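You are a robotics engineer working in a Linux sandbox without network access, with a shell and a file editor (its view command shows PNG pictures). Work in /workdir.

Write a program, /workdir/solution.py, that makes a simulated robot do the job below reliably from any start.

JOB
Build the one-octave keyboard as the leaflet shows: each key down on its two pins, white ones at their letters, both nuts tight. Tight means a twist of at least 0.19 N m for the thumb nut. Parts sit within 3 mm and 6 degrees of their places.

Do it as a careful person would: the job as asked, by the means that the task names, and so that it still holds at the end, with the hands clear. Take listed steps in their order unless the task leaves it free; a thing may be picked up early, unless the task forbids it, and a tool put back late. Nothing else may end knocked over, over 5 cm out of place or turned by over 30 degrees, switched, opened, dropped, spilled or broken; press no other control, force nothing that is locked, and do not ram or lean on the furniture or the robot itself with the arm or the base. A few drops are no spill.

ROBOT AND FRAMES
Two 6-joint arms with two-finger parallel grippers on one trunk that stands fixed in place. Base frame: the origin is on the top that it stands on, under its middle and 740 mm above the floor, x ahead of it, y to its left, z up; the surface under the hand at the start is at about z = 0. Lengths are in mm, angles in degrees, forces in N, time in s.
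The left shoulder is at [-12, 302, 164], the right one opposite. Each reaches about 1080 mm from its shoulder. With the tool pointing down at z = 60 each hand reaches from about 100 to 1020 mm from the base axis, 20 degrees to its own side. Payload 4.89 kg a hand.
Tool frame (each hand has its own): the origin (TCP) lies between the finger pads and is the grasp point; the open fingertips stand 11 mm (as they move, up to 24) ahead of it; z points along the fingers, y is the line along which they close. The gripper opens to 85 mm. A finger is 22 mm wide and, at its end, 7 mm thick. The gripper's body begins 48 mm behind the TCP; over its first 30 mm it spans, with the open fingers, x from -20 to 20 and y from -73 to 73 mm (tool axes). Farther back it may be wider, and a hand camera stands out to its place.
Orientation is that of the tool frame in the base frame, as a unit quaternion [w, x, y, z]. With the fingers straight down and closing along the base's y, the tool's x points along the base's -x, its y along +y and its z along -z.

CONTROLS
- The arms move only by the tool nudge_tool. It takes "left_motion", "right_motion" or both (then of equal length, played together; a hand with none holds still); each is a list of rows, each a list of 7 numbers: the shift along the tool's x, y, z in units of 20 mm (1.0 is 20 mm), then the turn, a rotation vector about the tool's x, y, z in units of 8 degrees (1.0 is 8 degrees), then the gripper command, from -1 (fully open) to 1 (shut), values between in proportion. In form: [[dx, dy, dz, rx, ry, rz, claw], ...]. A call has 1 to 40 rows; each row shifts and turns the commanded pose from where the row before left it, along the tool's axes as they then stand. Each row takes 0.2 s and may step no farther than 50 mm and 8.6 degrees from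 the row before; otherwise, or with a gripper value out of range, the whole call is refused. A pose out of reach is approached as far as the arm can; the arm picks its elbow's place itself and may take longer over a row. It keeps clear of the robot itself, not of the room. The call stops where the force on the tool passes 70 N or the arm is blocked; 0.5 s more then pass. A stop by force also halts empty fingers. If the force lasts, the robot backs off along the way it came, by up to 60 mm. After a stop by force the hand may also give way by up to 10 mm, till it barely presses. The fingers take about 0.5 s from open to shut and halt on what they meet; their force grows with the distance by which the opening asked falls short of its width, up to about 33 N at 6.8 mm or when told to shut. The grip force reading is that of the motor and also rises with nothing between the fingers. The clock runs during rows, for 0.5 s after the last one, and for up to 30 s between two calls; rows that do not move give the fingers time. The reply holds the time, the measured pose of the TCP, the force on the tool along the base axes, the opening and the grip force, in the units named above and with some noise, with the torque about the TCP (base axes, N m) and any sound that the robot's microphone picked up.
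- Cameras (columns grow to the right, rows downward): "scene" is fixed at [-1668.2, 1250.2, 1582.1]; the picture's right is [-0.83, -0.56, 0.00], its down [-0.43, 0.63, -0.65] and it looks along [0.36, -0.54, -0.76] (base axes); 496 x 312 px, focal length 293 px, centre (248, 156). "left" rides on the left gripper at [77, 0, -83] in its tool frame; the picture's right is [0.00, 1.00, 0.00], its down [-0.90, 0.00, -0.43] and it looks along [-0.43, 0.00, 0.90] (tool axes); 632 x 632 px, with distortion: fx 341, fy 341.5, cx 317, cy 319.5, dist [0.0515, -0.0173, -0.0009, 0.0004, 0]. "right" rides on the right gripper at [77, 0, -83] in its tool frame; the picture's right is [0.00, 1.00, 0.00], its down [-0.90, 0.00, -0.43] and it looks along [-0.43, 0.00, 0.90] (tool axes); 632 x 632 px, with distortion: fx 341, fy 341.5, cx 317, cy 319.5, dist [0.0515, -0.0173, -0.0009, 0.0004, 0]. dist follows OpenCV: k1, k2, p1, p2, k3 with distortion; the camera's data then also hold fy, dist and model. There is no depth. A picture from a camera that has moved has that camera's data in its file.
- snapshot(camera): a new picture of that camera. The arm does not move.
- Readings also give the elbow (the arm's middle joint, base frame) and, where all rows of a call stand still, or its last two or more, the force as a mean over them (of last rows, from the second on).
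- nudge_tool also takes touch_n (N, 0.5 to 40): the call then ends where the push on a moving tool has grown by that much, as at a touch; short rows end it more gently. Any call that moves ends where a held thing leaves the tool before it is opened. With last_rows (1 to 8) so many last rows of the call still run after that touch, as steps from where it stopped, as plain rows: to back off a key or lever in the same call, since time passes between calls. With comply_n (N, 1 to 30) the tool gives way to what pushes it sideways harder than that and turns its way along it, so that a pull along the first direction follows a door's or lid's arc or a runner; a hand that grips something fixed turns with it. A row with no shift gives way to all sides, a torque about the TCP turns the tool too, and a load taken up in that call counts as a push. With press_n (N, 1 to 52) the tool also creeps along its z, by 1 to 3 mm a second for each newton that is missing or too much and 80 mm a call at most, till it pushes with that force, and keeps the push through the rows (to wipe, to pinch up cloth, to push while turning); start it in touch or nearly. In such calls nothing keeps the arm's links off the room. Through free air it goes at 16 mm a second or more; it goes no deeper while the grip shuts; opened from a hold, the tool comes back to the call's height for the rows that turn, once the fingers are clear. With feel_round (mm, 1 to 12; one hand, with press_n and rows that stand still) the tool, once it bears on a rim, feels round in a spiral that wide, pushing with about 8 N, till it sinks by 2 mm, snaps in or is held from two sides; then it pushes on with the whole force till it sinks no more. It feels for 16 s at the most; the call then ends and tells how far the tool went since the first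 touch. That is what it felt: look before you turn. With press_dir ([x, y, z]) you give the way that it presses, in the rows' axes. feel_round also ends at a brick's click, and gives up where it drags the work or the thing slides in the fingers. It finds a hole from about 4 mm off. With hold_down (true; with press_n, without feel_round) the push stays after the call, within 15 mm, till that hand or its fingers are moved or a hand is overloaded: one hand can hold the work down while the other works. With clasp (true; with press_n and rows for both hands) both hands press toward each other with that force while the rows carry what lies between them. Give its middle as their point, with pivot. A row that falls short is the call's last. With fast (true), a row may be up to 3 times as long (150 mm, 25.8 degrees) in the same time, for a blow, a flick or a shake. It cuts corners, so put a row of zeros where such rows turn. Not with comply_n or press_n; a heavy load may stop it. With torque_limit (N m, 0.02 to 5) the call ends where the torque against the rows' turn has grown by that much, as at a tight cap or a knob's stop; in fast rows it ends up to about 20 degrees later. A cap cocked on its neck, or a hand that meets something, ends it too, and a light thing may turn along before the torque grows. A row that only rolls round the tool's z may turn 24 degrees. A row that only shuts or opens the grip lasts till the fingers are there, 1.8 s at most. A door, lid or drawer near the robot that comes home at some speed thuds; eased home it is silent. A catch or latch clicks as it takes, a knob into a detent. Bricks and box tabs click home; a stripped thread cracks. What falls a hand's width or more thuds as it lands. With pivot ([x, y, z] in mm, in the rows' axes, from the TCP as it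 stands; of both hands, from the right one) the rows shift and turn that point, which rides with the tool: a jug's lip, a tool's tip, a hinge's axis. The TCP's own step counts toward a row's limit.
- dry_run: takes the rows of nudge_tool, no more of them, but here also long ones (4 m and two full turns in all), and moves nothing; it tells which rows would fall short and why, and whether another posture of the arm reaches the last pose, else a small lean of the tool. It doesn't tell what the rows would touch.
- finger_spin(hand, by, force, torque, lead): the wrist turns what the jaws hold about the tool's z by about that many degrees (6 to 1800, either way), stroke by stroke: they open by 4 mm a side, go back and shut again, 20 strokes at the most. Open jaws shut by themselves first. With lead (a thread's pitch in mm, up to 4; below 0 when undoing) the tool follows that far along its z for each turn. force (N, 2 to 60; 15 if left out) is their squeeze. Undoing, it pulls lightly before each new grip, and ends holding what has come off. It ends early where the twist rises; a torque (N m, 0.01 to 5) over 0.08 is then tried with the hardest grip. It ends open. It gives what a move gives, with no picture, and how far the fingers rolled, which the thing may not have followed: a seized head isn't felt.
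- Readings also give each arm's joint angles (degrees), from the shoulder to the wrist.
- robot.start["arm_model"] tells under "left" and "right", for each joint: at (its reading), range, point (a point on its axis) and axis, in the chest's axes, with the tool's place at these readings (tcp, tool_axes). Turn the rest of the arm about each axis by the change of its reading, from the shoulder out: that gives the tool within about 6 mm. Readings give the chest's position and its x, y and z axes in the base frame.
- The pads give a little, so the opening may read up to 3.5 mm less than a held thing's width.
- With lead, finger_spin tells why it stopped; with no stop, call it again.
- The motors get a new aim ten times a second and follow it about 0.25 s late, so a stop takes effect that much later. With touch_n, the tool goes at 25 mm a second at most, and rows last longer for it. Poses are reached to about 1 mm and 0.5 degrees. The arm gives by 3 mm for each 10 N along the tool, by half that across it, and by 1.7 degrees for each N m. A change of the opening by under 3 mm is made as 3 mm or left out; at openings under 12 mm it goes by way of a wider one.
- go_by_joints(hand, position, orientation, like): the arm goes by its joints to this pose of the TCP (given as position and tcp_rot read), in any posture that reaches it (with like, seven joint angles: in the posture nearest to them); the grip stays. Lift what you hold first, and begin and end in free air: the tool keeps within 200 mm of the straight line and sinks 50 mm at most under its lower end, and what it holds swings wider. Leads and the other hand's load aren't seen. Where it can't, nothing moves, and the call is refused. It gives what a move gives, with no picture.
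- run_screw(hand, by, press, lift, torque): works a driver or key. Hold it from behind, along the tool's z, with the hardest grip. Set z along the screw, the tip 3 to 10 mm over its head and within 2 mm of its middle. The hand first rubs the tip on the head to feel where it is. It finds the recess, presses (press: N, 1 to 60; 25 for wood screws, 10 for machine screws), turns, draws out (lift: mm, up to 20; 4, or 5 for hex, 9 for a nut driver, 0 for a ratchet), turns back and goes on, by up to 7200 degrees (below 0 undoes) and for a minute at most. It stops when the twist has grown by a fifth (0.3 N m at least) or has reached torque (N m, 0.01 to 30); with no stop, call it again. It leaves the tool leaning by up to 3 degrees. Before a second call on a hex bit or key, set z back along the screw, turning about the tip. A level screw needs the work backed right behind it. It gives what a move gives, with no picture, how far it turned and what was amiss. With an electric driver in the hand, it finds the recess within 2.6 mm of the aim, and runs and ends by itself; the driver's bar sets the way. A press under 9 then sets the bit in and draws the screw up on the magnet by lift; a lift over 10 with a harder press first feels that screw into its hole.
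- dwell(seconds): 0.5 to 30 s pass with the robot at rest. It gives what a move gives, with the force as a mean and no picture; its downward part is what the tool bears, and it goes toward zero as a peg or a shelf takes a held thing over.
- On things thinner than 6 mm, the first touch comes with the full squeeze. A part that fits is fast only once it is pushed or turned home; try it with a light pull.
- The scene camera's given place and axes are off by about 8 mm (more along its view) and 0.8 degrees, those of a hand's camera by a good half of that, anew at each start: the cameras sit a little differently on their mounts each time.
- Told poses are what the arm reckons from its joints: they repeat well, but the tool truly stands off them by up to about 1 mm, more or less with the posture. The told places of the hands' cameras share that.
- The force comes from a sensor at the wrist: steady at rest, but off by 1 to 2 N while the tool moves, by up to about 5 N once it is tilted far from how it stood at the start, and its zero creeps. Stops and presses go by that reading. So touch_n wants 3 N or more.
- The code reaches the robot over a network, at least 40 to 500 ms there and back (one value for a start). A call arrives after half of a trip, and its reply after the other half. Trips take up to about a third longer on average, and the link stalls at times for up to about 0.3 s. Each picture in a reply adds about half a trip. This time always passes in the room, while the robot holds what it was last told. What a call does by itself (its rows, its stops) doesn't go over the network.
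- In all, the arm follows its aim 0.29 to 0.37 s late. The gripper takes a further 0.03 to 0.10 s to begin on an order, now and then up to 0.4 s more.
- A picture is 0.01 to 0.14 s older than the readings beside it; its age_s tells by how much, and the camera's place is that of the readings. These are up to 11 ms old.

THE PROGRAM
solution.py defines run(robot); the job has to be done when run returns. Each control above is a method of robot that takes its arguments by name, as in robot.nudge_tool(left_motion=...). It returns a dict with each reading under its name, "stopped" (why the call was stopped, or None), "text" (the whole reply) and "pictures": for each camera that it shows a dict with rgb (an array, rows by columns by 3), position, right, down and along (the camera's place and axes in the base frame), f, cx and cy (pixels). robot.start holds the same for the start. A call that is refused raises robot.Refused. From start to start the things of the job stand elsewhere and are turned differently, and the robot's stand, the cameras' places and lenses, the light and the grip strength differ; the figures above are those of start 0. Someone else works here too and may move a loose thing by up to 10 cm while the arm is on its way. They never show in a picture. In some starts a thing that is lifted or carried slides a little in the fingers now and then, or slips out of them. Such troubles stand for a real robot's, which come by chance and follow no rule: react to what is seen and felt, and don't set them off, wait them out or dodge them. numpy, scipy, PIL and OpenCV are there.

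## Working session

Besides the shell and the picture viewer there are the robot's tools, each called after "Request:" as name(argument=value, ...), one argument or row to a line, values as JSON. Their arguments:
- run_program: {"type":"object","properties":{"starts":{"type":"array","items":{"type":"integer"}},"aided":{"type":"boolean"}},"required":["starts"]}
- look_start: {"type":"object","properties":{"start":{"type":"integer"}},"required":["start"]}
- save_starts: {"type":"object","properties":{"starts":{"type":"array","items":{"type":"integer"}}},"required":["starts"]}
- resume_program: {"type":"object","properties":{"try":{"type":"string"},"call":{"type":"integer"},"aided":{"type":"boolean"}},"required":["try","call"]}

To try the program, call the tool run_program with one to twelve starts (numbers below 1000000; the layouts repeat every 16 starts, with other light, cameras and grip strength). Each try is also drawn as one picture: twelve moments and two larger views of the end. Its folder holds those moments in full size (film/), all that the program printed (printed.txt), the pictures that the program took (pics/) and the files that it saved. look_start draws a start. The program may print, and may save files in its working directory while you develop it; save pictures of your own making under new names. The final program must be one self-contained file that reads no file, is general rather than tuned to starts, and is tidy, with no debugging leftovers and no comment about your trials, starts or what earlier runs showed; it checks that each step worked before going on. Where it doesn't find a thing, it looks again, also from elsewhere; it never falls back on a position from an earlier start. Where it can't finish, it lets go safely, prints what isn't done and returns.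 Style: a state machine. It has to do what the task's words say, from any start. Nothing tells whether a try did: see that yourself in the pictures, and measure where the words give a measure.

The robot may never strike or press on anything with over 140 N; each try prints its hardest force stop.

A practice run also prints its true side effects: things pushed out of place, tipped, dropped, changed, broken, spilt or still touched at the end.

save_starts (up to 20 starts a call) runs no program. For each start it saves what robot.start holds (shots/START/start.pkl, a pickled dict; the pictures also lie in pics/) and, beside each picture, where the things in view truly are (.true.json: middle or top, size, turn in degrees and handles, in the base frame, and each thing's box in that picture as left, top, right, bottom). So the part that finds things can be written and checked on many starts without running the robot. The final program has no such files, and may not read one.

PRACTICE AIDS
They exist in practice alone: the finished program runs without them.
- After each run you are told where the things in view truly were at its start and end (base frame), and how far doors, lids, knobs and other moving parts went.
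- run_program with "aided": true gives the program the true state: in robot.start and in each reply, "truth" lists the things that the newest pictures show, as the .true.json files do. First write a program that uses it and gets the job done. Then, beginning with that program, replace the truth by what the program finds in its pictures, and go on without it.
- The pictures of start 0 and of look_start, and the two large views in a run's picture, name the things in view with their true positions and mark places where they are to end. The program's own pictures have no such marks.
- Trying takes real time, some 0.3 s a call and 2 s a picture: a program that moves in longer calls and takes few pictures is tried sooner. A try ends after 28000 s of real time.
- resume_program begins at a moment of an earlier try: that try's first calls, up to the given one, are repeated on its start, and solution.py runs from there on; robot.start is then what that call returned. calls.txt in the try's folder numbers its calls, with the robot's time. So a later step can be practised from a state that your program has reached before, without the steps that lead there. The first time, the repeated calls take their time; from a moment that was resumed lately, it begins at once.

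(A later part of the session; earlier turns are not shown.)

```bash
cd /workdir && wc -l src/*.py dev/*.py && cat src/a_base.py src/b_shapes.py
```

```text
    55 src/a_base.py
   236 src/b_shapes.py
   377 src/c_vision.py
   299 src/d_arm.py
   593 src/e_job.py
    52 dev/ba1.py
    42 dev/base.py
    22 dev/ds.py
    29 dev/e1.py
    19 dev/e2.py
    23 dev/e3.py
    41 dev/e4.py
    27 dev/e5.py
    56 dev/geo.py
    78 dev/hook.py
    17 dev/m1.py
    25 dev/m2.py
    32 dev/m3.py
    45 dev/m4.py
    22 dev/mklay.py
    63 dev/mock.py
    37 dev/rt.py
    12 dev/show.py
    17 dev/t1.py
     6 dev/t10.py
    18 dev/t11.py
    18 dev/t12.py
    13 dev/t13.py
    13 dev/t14.py
    28 dev/t15.py
    11 dev/t16.py
     7 dev/t17.py
    21 dev/t18.py
    26 dev/t19.py
    18 dev/t2.py
    15 dev/t3.py
    11 dev/t4.py
     5 dev/t5.py
     6 dev/t6.py
     9 dev/t7.py
    11 dev/t8.py
    24 dev/t9.py
    19 dev/vt.py
    29 dev/x1.py
    55 dev/x_data.py
  2582 total
"""Builds the one-octave keyboard in the leaflet's order.

Lengths are in mm, angles in degrees, poses are 4 x 4 matrices in the base frame.
Parts are found by fitting the edges of their shapes to the hand cameras' pictures.
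"""
import itertools
from functools import lru_cache

import cv2
import numpy as np
from scipy.ndimage import median_filter
from scipy.spatial.transform import Rotation

# ---------------------------------------------------------------- poses

inv = np.linalg.inv
norm = np.linalg.norm


def pose(x=0.0, y=0.0, z=0.0, yaw=0.0, pitch=0.0, roll=0.0):
    (cy, cp, cr), (sy, sp, sr) = (f(np.radians([yaw, pitch, roll])) for f in (np.cos, np.sin))
    return np.array([[cy * cp, cy * sp * sr - sy * cr, cy * sp * cr + sy * sr, x],
                     [sy * cp, sy * sp * sr + cy * cr, sy * sp * cr - cy * sr, y],
                     [-sp, cp * sr, cp * cr, z],
                     [0.0, 0.0, 0.0, 1.0]])


def from_step(step):
    """The pose for six numbers: a shift and a rotation vector."""
    result = pose(*step[:3])
    result[:3, :3] = cv2.Rodrigues(np.radians(np.asarray(step[3:], float)))[0]
    return result


def to_step(matrix):
    return np.r_[matrix[:3, 3], Rotation.from_matrix(matrix[:3, :3]).as_rotvec(degrees=True)]


def apply(matrix, points):
    return np.asarray(points) @ matrix[:3, :3].T + matrix[:3, 3]


def wrap(angle):
    return (angle + 180.0) % 360.0 - 180.0


def yaw_of(matrix):
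    return np.degrees(np.arctan2(-matrix[0, 1], matrix[1, 1]))


def apart(a, b):
    return norm(a[:3, 3] - b[:3, 3])


DOWN = pose(pitch=180.0)

# ---------------------------------------------------------------- shapes
# A shape's x runs along its length (a key's toward its tail), its origin lies on its underside.
# An edge's tone weighs the logarithms of red, green and blue so that its inside comes out higher.

ANY, PALE, WHITER = (0, 0, 0), (0, 0, 1), (-1, 0, 1)
GREEN, RED, DARK = (-1, 1, 0), (1, -1, 0), (-1, 0, 0)


def edge_point(x, y, z, outward, tone, foot=None, flare=0.0):
    """A point on an edge of a level face: its place, the foot of the wall under it, two normals and its tone."""
    foot = (x + flare * outward[0], y + flare * outward[1], z if foot is None else foot)
    return (x, y, z), foot, (*outward, 0), (0, 0, 1), tone


def line(start, end, z, *look):
    """Edge points with the inside on their left."""
    length = norm(np.subtract(end, start))
    dx, dy = np.subtract(end, start) / length
    return np.array([edge_point(x, y, z, (dy, -dx), *look) for x, y in np.linspace(start, end, 2 + max(4, int(length / 5)))[1:-1]])


def ring(x, y, z, radius, *look):
    angles = np.linspace(0, 2 * np.pi, max(12, int(2 * radius)), endpoint=False)
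    return np.array([edge_point(x + radius * c, y + radius * s, z, (c, s), *look) for c, s in zip(np.cos(angles), np.sin(angles))])


def sides(x0, x1, y0, y1, *look):
    return [line((x0, y0), (x1, y0), *look), line((x1, y1), (x0, y1), *look)]


def ends(x0, x1, y0, y1, *look):
    return [line((x0, y1), (x0, y0), *look), line((x1, y0), (x1, y1), *look)]


def outline(*args):
    return sides(*args) + ends(*args)


def placed_edges(edges, place):
    return [np.hstack([apply(place, edge[:, :2]), edge[:, 2:4] @ place[:3, :3].T, edge[:, 4:]]) for edge in edges]


def placed_boxes(boxes, place):
    """Boxes after a move that turns them by right angles."""
    corners = apply(place, boxes.reshape(-1, 3, 2).transpose(0, 2, 1))
    return np.sort(corners, axis=1).transpose(0, 2, 1).reshape(-1, 6)


def box_gaps(boxes, points):
    """The distances of points from some boxes, below zero inside them."""
    beyond = np.maximum(boxes[:, ::2] - points[:, None], points[:, None] - boxes[:, 1::2])
    return (norm(beyond.clip(0), axis=2) + beyond.max(2).clip(max=0)).min(1)


class Shape:
    """Boxes (x0, x1, y0, y1, z0, z1) that fill a thing, the edges that it shows, and the dark spots on its top."""

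    def __init__(self, kind, boxes, edges, spots=(), width=0.0, height=0.0, tones=(), marks=()):
        self.kind, self.boxes, self.edges, self.spots = kind, np.array(boxes, float), edges, np.array(spots, float)
        self.width, self.height = width, height     # where the fingers take it
        self.tones, self.marks = tones, marks     # of its boxes; round marks (roll, middle, radius) on all its faces
        self.opening = round(width + (13 if kind == "nut" else 9))
        self.roll, self.turn = 0, np.eye(4)     # how it lies, and the move from upright to that
        self.points, self.feet, self.outward, self.face, self.tone = np.vstack(edges).transpose(1, 0, 2)
        self.edge = np.repeat(np.arange(len(edges)), [len(edge) for edge in edges])
        self.crosswise = abs(self.outward[:, 0]) > 0.6
        self.low, self.high = self.boxes[:, ::2].min(0), self.boxes[:, 1::2].max(0)
        self.middle = (self.low + self.high) / 2
        self.hull = np.array([(x, y, z) for x0, x1, y0, y1, z0, z1 in self.boxes
                              for x in np.linspace(x0, x1, 2 + int((x1 - x0) / 25))
                              for y in (y0, y1) for z in (z0, z1)])


NOTES = tuple("CDEFGAB")
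KEYS = (*NOTES, "sharp")
HEAD_Y = {note: (3 - i) * 23.5 for i, note in enumerate(NOTES)}
TAIL_Y = dict(zip(NOTES, (75.2, 47.0, 18.8, 5.04, -21.82, -48.68, -75.54)))
SHARP_Y = (61.1, 32.9, -8.39, -35.25, -62.11)
DISC_HUE = dict(zip(NOTES, (0, 27, 52, 140, 215, 275, 330)))
DISC_X, WHITE_PIN_X, SHARP_PIN_X, STUD_X, STUD_Y, PEG_X = -118.0, -110.0, -68.0, 30.0, 100.0, 105.0
PRESS_AT = {**{note: (-115, 95) for note in NOTES}, "sharp": (-60, 95),
            "felt rail": (-75, 75), "stop rail": (-75, 75), "nut": (0,)}
BOARD_Z, KEY_Z, PIN_Z, POST_Z, STUD_Z, PEG_Z, RAIL_Z = 16.0, 30.0, 56.0, 52.0, 77.0, 36.0, 66.0
LEAFLET_X = 500.0     # the leaflet leans away from here


def key_tail(half):
    return sides(0, 125, -half, half, 16, PALE) + [line((125, -half), (125, half), 16, PALE), ring(0, 0, 16, 2.35, DARK)]


def key_marks(half, front_hole):
    """A key's holes and the lead weights in its tail."""
    return ([(0, (0, 0, 16), 2.35), (180, (0, 0, 0), 2.35), (180, (*front_hole, 0), 2.35)]
            + [(roll, (x, y, 8), 4.4) for x in (92.5, 110.5) for roll, y in ((90, half), (270, -half))])


def white_key(note):
    half, head = 6.45 if note in "CDE" else 6.1, HEAD_Y[note] - TAIL_Y[note]
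    right, left = head - 11.15, head + 11.15
    return Shape(
        note, [(-85, 125, -half, half, 0, 16), (-137, -85, right, left, 0, 16),
               (-85, -10, -half, half, 16, 18), (-137, -85, right, left, 16, 18)],
        sides(-137, -85, right, left, 18, PALE) + sides(-85, -10, -half, half, 18, PALE) + key_tail(half)
        + [line((-10, -half), (-10, half), 18, WHITER), line((-137, left), (-137, right), 18, PALE)],
        [(0, 0, 16)], 2 * half, 16, (ANY, ANY, WHITER, WHITER), key_marks(half, (WHITE_PIN_X, head)))


def sharp_key():
    return Shape(
        "sharp", [(-82, 125, -5.85, 5.85, 0, 16), (-79, -10, -4.8, 4.8, 16, 28.7)],
        sides(-79, -10, -4.6, 4.6, 28.7, DARK, 16, 0.9) + key_tail(5.85)
        + [line((-10, -4.3), (-10, 4.3), 28.7, DARK, 16), line((-78.7, 4.3), (-78.7, -4.3), 28.7, ANY)],
        [(0, 0, 16)], 11.7, 16, (ANY, DARK), key_marks(5.85, (SHARP_PIN_X, 0)))


def any_key():
    """A key of which only the tail has been seen."""
    return Shape("key", [(-83, 125, -6.1, 6.1, 0, 16)], key_tail(6.1), [(0, 0, 16)])


def felt_rail():
    return Shape(
        "felt rail", [(-106, 106, -9, 9, 0, 11), (-86, 86, -9, 9, 11, 14)],
        outline(-86, 86, -8.85, 8.85, 13.5, GREEN) + ends(-106, 106, -9, 9, 11, PALE)
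        + [ring(x, 0, 11, 3.6, DARK) for x in (-96, 96)],
        [(96, 0, 11)], 18.0, 14, (ANY, GREEN), [(roll, (x, 0, z), 3.6) for x in (-96, 96) for roll, z in ((0, 11), (180, 0))])


def stop_rail():
    return Shape(
        "stop rail", [(-114, 114, -11, 11, 0, 14)],
        outline(-114, 114, -11, 11, 14, RED, 0) + [ring(x, 0, 14, 3.65, DARK) for x in (-100, 100)],
        [(100, 0, 14)], 22.0, 14, (RED,), [(roll, (x, 0, z), 3.65) for x in (-100, 100) for roll, z in ((0, 14), (180, 0))])


def thumb_nut():
    return Shape("nut", [(-12, 12, -12, 12, 0, 13)],
                 np.array_split(ring(0, 0, 13, 12.7, ANY), 4) + [ring(0, 0, 13, 3.1, DARK)], [(0, 0, 13)], 25.1, 13)


def key_frame():
    pins = [(WHITE_PIN_X, y) for y in HEAD_Y.values()] + [(SHARP_PIN_X, y) for y in SHARP_Y]
    boxes = [(-164.3, 134, -117.3, 117.3, 0, BOARD_Z), (-2.6, 2.6, -87.6, 87.6, BOARD_Z, KEY_Z),
             (-1.8, 1.8, -78, 78, KEY_Z, PIN_Z)] + [(x - 1.8, x + 1.8, y - 1.8, y + 1.8, 20, 38) for x, y in pins]
    edges = outline(*boxes[0][:4], BOARD_Z, ANY, 0) + outline(*boxes[1][:4], KEY_Z, PALE, BOARD_Z)
    edges += [ring(-151, y, BOARD_Z, 8, ANY) for y in HEAD_Y.values()]
    edges += [ring(x, y, 19.6, 6.05, GREEN, BOARD_Z) for x, y in pins]
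    for side in (-1, 1):
        post = (14.1, 45.9, *sorted((88.3 * side, 114 * side)))
        edges += outline(*post, POST_Z, ANY)
        boxes += [(*post, BOARD_Z, POST_Z),
                  (STUD_X - 3, STUD_X + 3, STUD_Y * side - 3, STUD_Y * side + 3, POST_Z, STUD_Z),
                  (PEG_X - 3, PEG_X + 3, 96 * side - 3, 96 * side + 3, BOARD_Z, PEG_Z)]
    return Shape("frame", boxes, edges, [(*pins[i], 20) for i in (1, 5, 9)])


SHAPES = {shape.kind: shape for shape in (*map(white_key, NOTES), any_key(), sharp_key(), felt_rail(), stop_rail(),
                                          thumb_nut(), key_frame())}


def assembly(seats):
    """The shape of the frame with the parts of these seats on it."""
    boxes, edges = list(SHAPES["frame"].boxes), list(SHAPES["frame"].edges)
    for seat in seats:
        boxes += list(placed_boxes(seat.shape.boxes, seat.pose))
        edges += placed_edges(seat.shape.edges, seat.pose)
    return Shape("frame", boxes, edges)


@lru_cache(maxsize=None)
def all_round(kind):
    """The shape of a key or rail with the edges of all four of its long faces."""
    shape, edges = SHAPES[kind], []
    for roll in (0, 90, 180, 270):
        turn = pose(roll=roll)
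        boxes = placed_boxes(shape.boxes, turn)
        face = [ring(*apply(turn, middle), radius, DARK) for at, middle, radius in shape.marks if at == roll]
        for (x0, x1, y0, y1, bottom, top), tone in zip(boxes, shape.tones):
            alike = boxes[[other == tone for other in shape.tones]]
            for edge in outline(x0, x1, y0, y1, top, tone, bottom if tone == RED else top):
                step = edge[:, 2] - (0, 0, 0.5)
                shown = (box_gaps(alike, edge[:, 0] + step) > 0) & (box_gaps(boxes, edge[:, 0] - step) > 0)
                face += [edge[shown]] if shown.any() else []
        edges += placed_edges(face, inv(turn))
    return Shape(kind, shape.boxes, edges)


@lru_cache(maxsize=None)
def rolled(kind, roll):
    """The shape of a key or rail that has rolled about its length by a multiple of 90 degrees."""
    upright = SHAPES[kind]
    if roll == 0:
        return upright
    width, height = (upright.width, upright.height)[::1 if roll == 180 else -1]
    turn = pose(z=height / 2, roll=roll) @ pose(z=-upright.height / 2)
    shape = Shape(kind, placed_boxes(upright.boxes, turn), placed_edges(all_round(kind).edges, turn), (), width, height)
    shape.roll, shape.turn = roll, turn
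    return shape


class Thing:
    def __init__(self, shape, place, aloft=False):
        self.shape, self.pose = shape, place
        self.aloft = aloft     # off the table, so that what lies behind it may be paler than it

    @property
    def kind(self):
        return self.shape.kind

    @property
    def middle(self):
        return apply(self.pose, self.shape.middle)

    @property
    def astray(self):
        """Whether it lies otherwise than upright on the table."""
        return self.shape.roll != 0 or self.pose[2, 3] > 0.5 or self.pose[2, 2] < 0.9999

    def gaps(self, points):
        return box_gaps(self.shape.boxes, apply(inv(self.pose), points))


def fingertip(opening):
    """How far the fingertips stand ahead of the TCP."""
    return np.sqrt(57.5 ** 2 - (opening / 2 - 5.5) ** 2) - 33.0


@lru_cache(maxsize=None)
def finger_slices(opening):
    """Cross sections of the finger on the tool's +y side, four corners each, from its tip up."""
    half, tip = opening / 2, fingertip(opening)
    slices = [(tip, 11, half, half + 7.5), (tip - 18, 11, half, half + 9), (tip - 37, 12, half, half + 17),
              (tip - 42, 19, half + 1, half + 22), (tip - 51, 20, half + 2, half + 32),
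              (-48, 12, 10, max(52, half + 32)), (-48.1, 11, 0, max(52, half + 32)), (-66, 30, 0, max(63, half + 32))]
    return np.array([[(x, y, z) for x in (-wide, wide) for y in (inner, outer)] for z, wide, inner, outer in slices])
```

```bash
cd /workdir && cat src/c_vision.py
```

```text
# ---------------------------------------------------------------- vision

# How freely a fit may shift and turn a thing.
ON_TABLE = (30, 30, 0.01, 0.01, 0.01, 10)
NUDGED = (2, 2, 0.01, 0.01, 0.01, 0.5)
IN_HAND = (2, 1.5, 0.01, 0.01, 0.01, 0.3)
NUT_IN_HAND = (0.1, 0.3, 3, 0.01, 0.01, 0.01)
SEATED = (1.5, 1.5, 8, 1, 4, 1)
FREE = (10, 10, 10, 10, 5, 5)


def sample(image, pixels):
    flat = np.asarray(pixels, np.float32).reshape(-1, pixels.shape[-2], 2)
    values = cv2.remap(image, flat, None, cv2.INTER_LINEAR, borderMode=cv2.BORDER_REPLICATE)
    return values.reshape(pixels.shape[:-1] + image.shape[2:])


class View:
    """A hand camera's picture, freed of distortion. The mount corrects the camera's told place."""

    def __init__(self, picture, tool, opening, mount):
        self.lens = np.array([[picture["f"], 0, picture["cx"]],
                              [0, picture.get("fy", picture["f"]), picture["cy"]], [0, 0, 1.0]])
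        raw = np.asarray(picture["rgb"], np.float32)
        size = raw.shape[1::-1]
        maps = cv2.initUndistortRectifyMap(self.lens, np.array(picture.get("dist", [0] * 5), float), None,
                                           self.lens, size, cv2.CV_32FC1)
        self.rgb = cv2.GaussianBlur(cv2.remap(raw, *maps, cv2.INTER_CUBIC), (0, 0), 0.6).clip(0, 255)
        self.log = np.log(self.rgb + 10)
        self.told = pose(*picture["position"])
        self.told[:3, :3] = Rotation.from_matrix(np.c_[picture["right"], picture["down"], picture["along"]]).as_matrix()
        self.tool, self.mount = tool, mount
        covered = cv2.remap(np.zeros(raw.shape[:2], np.uint8), *maps, cv2.INTER_NEAREST, borderValue=1)
        slices = finger_slices(round(opening))
        for side, pair in itertools.product((1, -1), zip(slices, slices[1:])):
            pixels = self.project(apply(tool, np.vstack(pair) * (1, side, 1)))
            cv2.fillConvexPoly(covered, cv2.convexHull(pixels.round().astype(np.int32)), 1)
        self.free = 1.0 - cv2.dilate(covered, np.ones((7, 7))).astype(np.float32)
        self.free[[0, -1]] = self.free[:, [0, -1]] = 0

    @property
    def camera(self):
        return self.told @ self.mount

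    def project(self, points):
        local = apply(inv(self.camera), points)
        return local[..., :2] / np.maximum(local[..., 2:], 1.0) * self.lens.diagonal()[:2] + self.lens[:2, 2]

    def on_level(self, pixels, z):
        """The points at height z that these pixels show."""
        camera = self.camera
        rays = np.c_[pixels, np.ones(len(pixels))] @ (camera[:3, :3] @ inv(self.lens)).T
        return camera[:3, 3] + rays * ((z - camera[2, 3]) / np.minimum(rays[:, 2], -0.05))[:, None]

    def shows(self, points, things=()):
        """Which points are in the picture, with neither the fingers nor these things before them."""
        seen = sample(self.free, self.project(points)) > 0.99
        for thing in things:
            to_thing = inv(thing.pose)
            eye = apply(to_thing, self.camera[:3, 3])
            rays = apply(to_thing, points) - eye + 1e-9
            cuts = (thing.shape.boxes.reshape(-1, 3, 2) - eye[:, None]) / rays[:, None, :, None]
            enter, leave = cuts.min(3).max(2), cuts.max(3).min(2)
            seen &= ~((enter < leave) & (enter < 1 - 2.0 / norm(rays, axis=1, keepdims=True))).any(1)
        return seen


class Match:
    """Where a picture has edges within reach (pixels) of those of a thing."""

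    def __init__(self, view, thing, others, reach):
        shape, self.view = thing.shape, view
        eye = apply(inv(thing.pose), view.camera[:3, 3])
        top, foot = (((p - eye) * shape.outward).sum(1) / ((eye - p) * shape.face).sum(1) for p in (shape.points, shape.feet))
        points = np.where((foot > top)[:, None], shape.feet, shape.points)
        facing = ((eye - points) * shape.face).sum(1) > 0.25 * norm(eye - points, axis=1)
        seen = facing & view.shows(apply(thing.pose, points + 0.8 * shape.outward), [thing, *others])
        self.points, self.edge, self.crosswise = points[seen], shape.edge[seen], shape.crosswise[seen]
        self.share = seen.sum() / max(facing.sum(), 1)
        if not seen.any():
            self.found, self.offset = np.zeros(0, bool), np.zeros(0)
            return
        tangent, tone = np.cross(shape.face, shape.outward)[seen], shape.tone[seen]
        if thing.aloft:
            tone = tone * (tone != PALE).any(1, keepdims=True)
        pixels = view.project(apply(thing.pose, self.points))
        along = view.project(apply(thing.pose, self.points + 0.1 * tangent)) - pixels
        along /= norm(along, axis=1, keepdims=True)
        self.normal = np.c_[-along[:, 1], along[:, 0]]
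        steps = np.arange(-reach - 2, reach + 2.01, 0.5)
        across = pixels[:, None] + self.normal[:, None] * steps[:, None]
        colours = sum(sample(view.rgb, across + k * along[:, None]) for k in (-0.8, 0, 0.8)) / 3
        inner, outer, steps = colours[:, :-4], colours[:, 4:], steps[2:-2]
        change = np.log((inner + 10) / (outer + 10))
        signed = (change * tone[:, None]).sum(2)
        right_way = np.where(tone.any(1)[:, None], signed, norm(change, axis=2) / 2) > 0.04
        strength = norm(inner - outer, axis=2) * right_way * (sample(view.free, across[:, 2:-2]) > 0.5)
        best = np.argmax(strength * np.exp(-0.7 * (steps / reach) ** 2), axis=1)
        peak = strength[np.arange(len(best)), best]
        weight = (strength - 0.6 * peak[:, None]).clip(0) * (abs(steps - steps[best, None]) <= 1.5)
        self.offset = (weight * steps).sum(1) / np.maximum(weight.sum(1), 1e-6)
        self.pixels = pixels + self.normal * self.offset[:, None]
        self.found = peak > 6

    def equations(self, place):
        """The misfits in pixels, and how they change with a step of the thing and of the mount."""
        view, points, normal = self.view, self.points[self.found], self.normal[self.found]
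        relative = inv(view.camera) @ place
        local = apply(relative, points)
        misfit = ((view.project(apply(place, points)) - self.pixels[self.found]) * normal).sum(1)
        slope = normal * view.lens.diagonal()[:2] / local[:, 2:]
        slope = np.c_[slope, -(slope * local[:, :2]).sum(1) / local[:, 2]]
        turned = slope @ relative[:3, :3]
        return misfit, np.c_[turned, np.radians(np.cross(points, turned)), -slope, -np.radians(np.cross(local, slope))]


def fit(views, thing, others=(), freedom=ON_TABLE, reaches=(6, 4, 2.5, 2), calibrate=False):
    """Moves a thing onto its edges in the views; with calibrate, their camera's mount as well."""
    start, mount = thing.pose, views[0].mount
    prior = np.r_[freedom, (8, 8, 10, 1, 1, 1) if calibrate else np.full(6, 1e-4)] ** -2.0
    for reach in reaches:
        matches = [m for m in (Match(view, thing, others, reach) for view in views) if m.found.any()]
        for _ in range(4 if matches else 0):
            misfit, slopes = (np.concatenate(part) for part in zip(*(m.equations(thing.pose) for m in matches)))
            weighted = slopes.T / (1 + (misfit / max(0.5, reach / 3)) ** 2) ** 2
            moved = np.r_[to_step(inv(start) @ thing.pose), to_step(mount) * calibrate]
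            step = -np.linalg.solve(weighted @ slopes + np.diag(prior), weighted @ misfit + prior * moved)
            thing.pose = thing.pose @ from_step(step[:6])
            if calibrate:
                mount[:] = mount @ from_step(step[6:])
    return support(views, thing, others)


def support(views, thing, others=()):
    """How well a thing's edges, along and across it, show where it is thought to be (0 to 1); their share in view."""
    matches = [Match(view, thing, others, 2.5) for view in views]
    crosswise = np.concatenate([m.crosswise for m in matches])
    hit = np.concatenate([m.found & (abs(m.offset) < 1.3) for m in matches])
    if len(hit) < 6:
        return 0.0, 0.0
    across, along = ((hit[some].sum() + hit.mean()) / (some.sum() + 1) for some in (crosswise, ~crosswise))
    return np.sqrt(across * along), max(m.share for m in matches)


def table_edge(view, side, known, things):
    """How far the table's wood is seen to go on to one side, from a distance that is known."""
    distances = np.arange(known - 40, known + 500, 2.0)
    points = np.array([[(view.camera[0, 3] + x, side * y, 0) for x in range(-60, 161, 10)] for y in distances])
    seen = view.shows(points.reshape(-1, 3), things).reshape(points.shape[:2])
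    count = np.argmin(np.r_[seen.sum(1) >= 6, False])
    if count < 30:
        return known
    warmth = sample(view.log, view.project(points[:count])) @ (1, 0, -1)
    warmth = median_filter([np.median(row[shown]) for row, shown in zip(warmth, seen)], 21, mode="nearest")
    warmth = np.maximum.accumulate(warmth[::-1])[::-1]
    steps = np.flatnonzero(warmth[:-8] - warmth[8:] > 0.2)
    return max(known, distances[steps[0]] + 14 if len(steps) else distances[count - 1] - 20)


def dark_spots(view, radius, count):
    """Pixels of round dark spots of about this radius (mm), the plainest first."""
    sigma = max(1.0, 0.75 * radius * view.lens[0, 0] / (view.camera[2, 3] - 15))
    smooth = cv2.GaussianBlur(view.log, (0, 0), sigma)
    xx, yy, xy = (cv2.Sobel(smooth, cv2.CV_32F, *order) / 4 for order in ((2, 0), (0, 2), (1, 1)))
    depth = ((xx + yy) / 2 - np.hypot((xx - yy) / 2, xy)).max(2) * sigma ** 2 * view.free
    rows, columns = np.nonzero((depth > 0.025) & (depth == cv2.dilate(depth, np.ones((7, 7)))))
    return np.c_[columns, rows][np.argsort(-depth[rows, columns])[:count]].astype(float)


def guesses(view, kind, pixels, least):
    """Poses of a kind of thing that put one of its dark spots at a pixel and match the picture, best first."""
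    shape = SHAPES[kind]
    keep = np.flatnonzero(shape.tone.any(1) & (shape.tone != DARK).any(1))
    keep = keep[::1 + len(keep) // 70]
    probes = np.vstack([shape.points[keep] + s * 3 * shape.outward[keep] for s in (-1, 1)])
    yaws = np.arange(0, 360, 1.5)
    result = []
    for spot in shape.spots:
        turned = np.array([apply(pose(yaw=yaw), probes - spot) for yaw in yaws])
        for point in view.on_level(pixels, spot[2]):
            where = view.project(turned + point)
            colour, free = sample(view.log, where), sample(view.free, where)
            change = ((colour[:, :len(keep)] - colour[:, len(keep):]) * shape.tone[keep]).sum(2)
            seen = free[:, :len(keep)] * free[:, len(keep):]
            score = ((change / 0.15).clip(-1, 1) * seen).sum(1) / np.maximum(seen.sum(1), 0.6 * len(keep))
            for turn in (0, 180):
                best = np.argmax(score * (abs(wrap(yaws - yaws[score.argmax()] - turn)) < 5))
                if score[best] > least:
                    result.append((score[best], pose(*point, yaws[best]) @ pose(*-spot)))
    return [place for _, place in sorted(result, key=lambda pair: -pair[0])]


def colours(view, place, rows):
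    """The logarithms of the colours at these points of a thing; not numbers where they are hidden."""
    points = apply(place, rows[:, 0])
    seen = view.shows(points)
    return sample(view.log, view.project(points))[seen] if seen.mean() > 0.25 else np.full((1, 3), np.nan)


def looks_like_nut(view, place):
    top, around = (colours(view, place, ring(0, 0, 13, radius, ANY)) for radius in (8, 19))
    return top[:, 0].std() < 0.12 and norm(np.median(top, 0) - np.median(around, 0)) > 0.1


def kind_of_key(view, place):
    """The note of the key whose tail has this pose, "sharp", "key" if that can't be seen, None if it is no key."""
    tail, neck, cap = (np.median(colours(view, place, line((x0, 0), (x1, 0), z, ANY)), 0)
                       for x0, x1, z in ((5, 120, 16), (-60, -15, 18), (-60, -15, 27)))
    if cap[0] < tail[0] - 1.0 and neck[0] < tail[0] - 1.0:
        return "sharp"
    if min(neck @ (1, 0, -1), cap @ (1, 0, -1)) > tail @ (1, 0, -1) - 0.05 and cap[0] > tail[0] - 0.5:
        return None
    if not view.shows(apply(place, [(x, y, 18) for x in (-126, -95) for y in (-12, 12)])).all():
        return "key"
    costs = {}
    for note in NOTES:
        disc, ivory = (np.exp(colours(view, place, ring(x, HEAD_Y[note] - TAIL_Y[note], 18, radius, ANY)))
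                       for x, radius in ((DISC_X, 6), (DISC_X + 20, 5)))
        hue, saturation, _ = cv2.cvtColor(np.float32([[disc.mean(0) / np.median(ivory, 0)]]), cv2.COLOR_RGB2HSV)[0, 0]
        match = Match(view, Thing(SHAPES[note], place), (), 2.5)
        head = (match.found & (abs(match.offset) < 1.5))[match.edge < 2]
        if len(head) > 5 and np.log(np.median(ivory, 0)) @ (1, 0, -1) < tail @ (1, 0, -1) - 0.05 and saturation > 0.08:
            costs[note] = abs(wrap(hue - DISC_HUE[note])) / 25 + 2.5 * (1 - head.mean())
    if costs and min(costs.values()) < 2.0:
        return min(costs, key=costs.get)
    return "sharp" if support([view], Thing(SHAPES["sharp"], place))[0] > 0.75 and cap[0] < tail[0] else "key"


def find_frame(view):
    """The key frame as one picture shows it, and how well."""
    best, best_quality = None, 0.0
    for place in guesses(view, "frame", dark_spots(view, 5, 25), 0.4)[:14]:
        frame = Thing(SHAPES["frame"], place)
        quality, share = fit([view], frame, freedom=(30, 30, 8, 1, 1, 10), reaches=(10, 6, 4, 2.5, 2))
        if share > 0.55 and quality > best_quality:
            best, best_quality = Thing(frame.shape, pose(*frame.pose[:2, 3], 0, yaw_of(frame.pose))), quality
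    return best, best_quality


def overlap(a, b):
    """Whether two things claim the same place."""
    return any((two.gaps(apply(one.pose, (one.shape.boxes[:, ::2] + one.shape.boxes[:, 1::2]) / 2)) < 1).any()
               for one, two in ((a, b), (b, a)))


def find_parts(view, others):
    """The parts that lie upright on the table."""
    pixels = dark_spots(view, 2.8, 60)
    found = []
    for kind in ("key", "felt rail", "stop rail", "nut"):
        if kind == "nut":
            places = [pose(*point[:2]) for point in view.on_level(pixels, 13)]
            places = [place for place in places if looks_like_nut(view, place)]
        else:
            places = guesses(view, kind, pixels, 0.55)
        for place in places[:24]:
            part = Thing(SHAPES[kind], place)
            if fit([view], part, others, reaches=(4, 2.5))[0] < 0.6:
                continue
            if kind == "key":
                part.shape = SHAPES.get(kind_of_key(view, part.pose))
            if part.shape is None or (kind == "nut" and not looks_like_nut(view, part.pose)):
                continue
            quality, share = fit([view], part, others, reaches=(2.5, 2))
            if quality > (0.9 if kind == "nut" else 0.7) and share > 0.45:
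                found.append((quality + 0.2 * share - 0.2 * (part.kind == "key"), part))
    parts = []
    for _, part in sorted(found, key=lambda pair: -pair[0]):
        if not any(overlap(part, other) for other in [*parts, *others]):
            parts.append(part)
    return parts


def quick_scores(views, shape, places):
    """How well a shape's edges across it and along it show in the views, for many poses at once."""
    keep = np.concatenate([some[::1 + len(some) // 70] for some in map(np.flatnonzero, (shape.crosswise, ~shape.crosswise))])
    points, outward, face, tone = (np.float32(rows[keep]) for rows in (shape.points, shape.outward, shape.face, shape.tone))
    sorts, scores = np.float32([shape.crosswise[keep], ~shape.crosswise[keep]]).T, []
    for batch in np.array_split(np.float32(places), 1 + len(places) // 1000):
        turns = batch[:, :3, :3].transpose(0, 2, 1)
        inner, outer = ((points + side * 2.2 * outward) @ turns + batch[:, None, :3, 3] for side in (-1, 1))
        total = count = 0
        for view in views:
            rays = np.float32(view.camera[:3, 3]) - inner
            facing = np.einsum("ijk,ijk->ij", rays, face @ turns) > 0.25 * norm(rays[:, :1], axis=2)
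            pixels = view.project(inner), view.project(outer)
            change = sample(view.log, pixels[0]) - sample(view.log, pixels[1])
            change = np.where(tone.any(1), np.einsum("ijk,jk->ij", change, tone), abs(change) @ np.float32([0.3] * 3) - 0.05)
            seen = facing * sample(view.free, pixels[0]) * sample(view.free, pixels[1])
            total, count = total + ((change / 0.15).clip(-0.3, 1) * seen) @ sorts, count + (0.7 * seen + 0.3 * facing) @ sorts
        scores.append(total / (count + 1))
    return np.concatenate(scores)


def distinct(places, scores, count):
    """The best poses, leaving out those close to a better one."""
    chosen = []
    for place in places[np.argsort(-scores.sum(1))[:100 * count]]:
        if len(chosen) < count and all(apart(place, other) > 7 or norm(place[:3, :3] - other[:3, :3]) > 0.5 for other in chosen):
            chosen.append(place)
    return chosen


def find_near(views, thing, others, xs, ys, yaws):
    """Moves a thing to where it shows best, among these shifts and turns. Returns how well it does."""
    places = thing.pose @ np.array([pose(x, y, 0, yaw) for x in xs for y in ys for yaw in yaws])
    found = [Thing(thing.shape, place) for place in [thing.pose, *distinct(places, quick_scores(views, thing.shape, places), 5)]]
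    qualities = [fit(views, candidate, others, reaches=(8, 5, 3, 2))[0] for candidate in found]
    thing.pose = found[np.argmax(qualities)].pose
    return max(qualities)


def long_edges(views, others):
    """Long straight edges that the views agree on and that belong to no known thing: poses with x along them."""
    heights, shares = np.arange(2.0, 112, 2), np.linspace(0.05, 0.95, 10)[:, None]
    first, second = np.nonzero(abs(heights - heights[:, None]) < 70)
    found = []
    for view in views:
        grey = (view.log @ np.float32([0, 25, 25]) - 100).clip(0, 255).astype(np.uint8)
        segments = cv2.createLineSegmentDetector().detect(grey)[0].reshape(-1, 2, 2)
        segments = segments[(sample(view.free, segments[:, :1] * (1 - shares) + segments[:, 1:] * shares) > 0.5).mean(1) > 0.75]
        for segment in sorted(segments, key=lambda ends: -norm(ends[1] - ends[0]))[:60]:
            starts, stops = np.array([view.on_level(segment, z) for z in heights]).transpose(1, 0, 2)
            points = np.float32(starts[first, None] * (1 - shares) + stops[second, None] * shares)
            way = points[:, -1] - points[:, 0]
            length = norm(way, axis=1)
            if length[0] < 40 or points[0, :, 0].min() > LEAFLET_X + 20:
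                continue
            across = 1.6 * np.float32([-way[0, 1], way[0, 0], 0]) / length[0]
            flanks = [np.concatenate([sample(v.log, v.project(points + side * across)) for side in (-1, 1)], 2)
                      for v in views]
            flanks = np.array(flanks).reshape(len(views), *points.shape[:2], 2, 3)
            contrast = (flanks[..., 0, :] - flanks[..., 1, :]).mean(3)
            seen = np.array([sample(v.free, v.project(points)) for v in views])
            strength = ((abs(contrast) / 0.25).clip(0, 1) * seen).sum(2) / (seen.sum(2) + 1)
            unlike = (abs(flanks - flanks[views.index(view)]).mean(4).min(3).clip(0, 0.5) * seen).sum(2) / (seen.sum(2) + 1)
            score = (strength - unlike).mean(0) * (abs(way[:, 2]) < 0.5 * length)
            for _ in range(3):
                best = score.argmax()
                gaps = np.min([points[best, :, 2], *(thing.gaps(points[best]) for thing in others)], 0)
                if np.median(gaps) > 2:
                    x, y, z = way[best] / length[best]
                    found.append((score[best] + min(length[best], 150) / 1000,
                                  pose(*points[best].mean(0), *np.degrees([np.arctan2(y, x), -np.arcsin(z)]))))
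                score *= abs(first - first[best]) + abs(second - second[best]) > 5
    lines = []
    for _, place in sorted(found, key=lambda pair: -pair[0]):
        if all(norm(apply(inv(other) @ place, [(-30, 0, 0), (30, 0, 0)])[:, 1:], axis=1).max() > 3 for other in lines):
            lines.append(place)
    return lines


def bar_guesses(views, shape, others):
    """The likeliest poses of a key or rail that lies anyhow."""
    x0, x1, y0, y1, z0, z1 = shape.boxes[0]
    turns = np.array([pose(0, 0, 0, yaw, 0, roll) @ pose(-(x0 + x1) / 2, -y, -z)
                      for roll in range(0, 360, 12) for yaw in (0, 180) for y in (y0, y1) for z in (z0, z1)])
    places = (np.array([np.eye(4), *long_edges(views, others)[:70]])[:, None] @ turns).reshape(-1, 4, 4)
    middles = places[:, :3] @ (*(shape.boxes[0, ::2] + shape.boxes[0, 1::2]) / 2, 1)
    places = places[np.min([middles[:, 2], *(thing.gaps(middles) for thing in others)], 0) > 3]
    places = places[np.argsort(-quick_scores(views, shape, places)[:, 1])[:300]]
    places = (places[:, None] @ np.array([pose(x) for x in np.arange(-110, 111, 3.0)])).reshape(-1, 4, 4)
    return distinct(places, quick_scores(views, shape, places), 24)


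def find_stray(views, kind, others, hints):
    """A part that lies anyhow among the known things."""
    shape = all_round(kind)
    found = []
    for place in [*hints, *bar_guesses(views, shape, others)]:
        part = Thing(shape, place)
        quality, share = fit(views, part, others, FREE)
        hull = apply(part.pose, np.vstack([shape.hull, shape.hull * (1, 0, 0) + (0, 0, 8)]))
        depth = -min(hull[:, 2].min(), *(thing.gaps(hull).min() for thing in others))
        found.append((quality - 0.05 * max(0, depth - 2.5) - 0.3 * (1 - share), quality, share, depth, part))
    return sorted(found, key=lambda f: -f[0])
```

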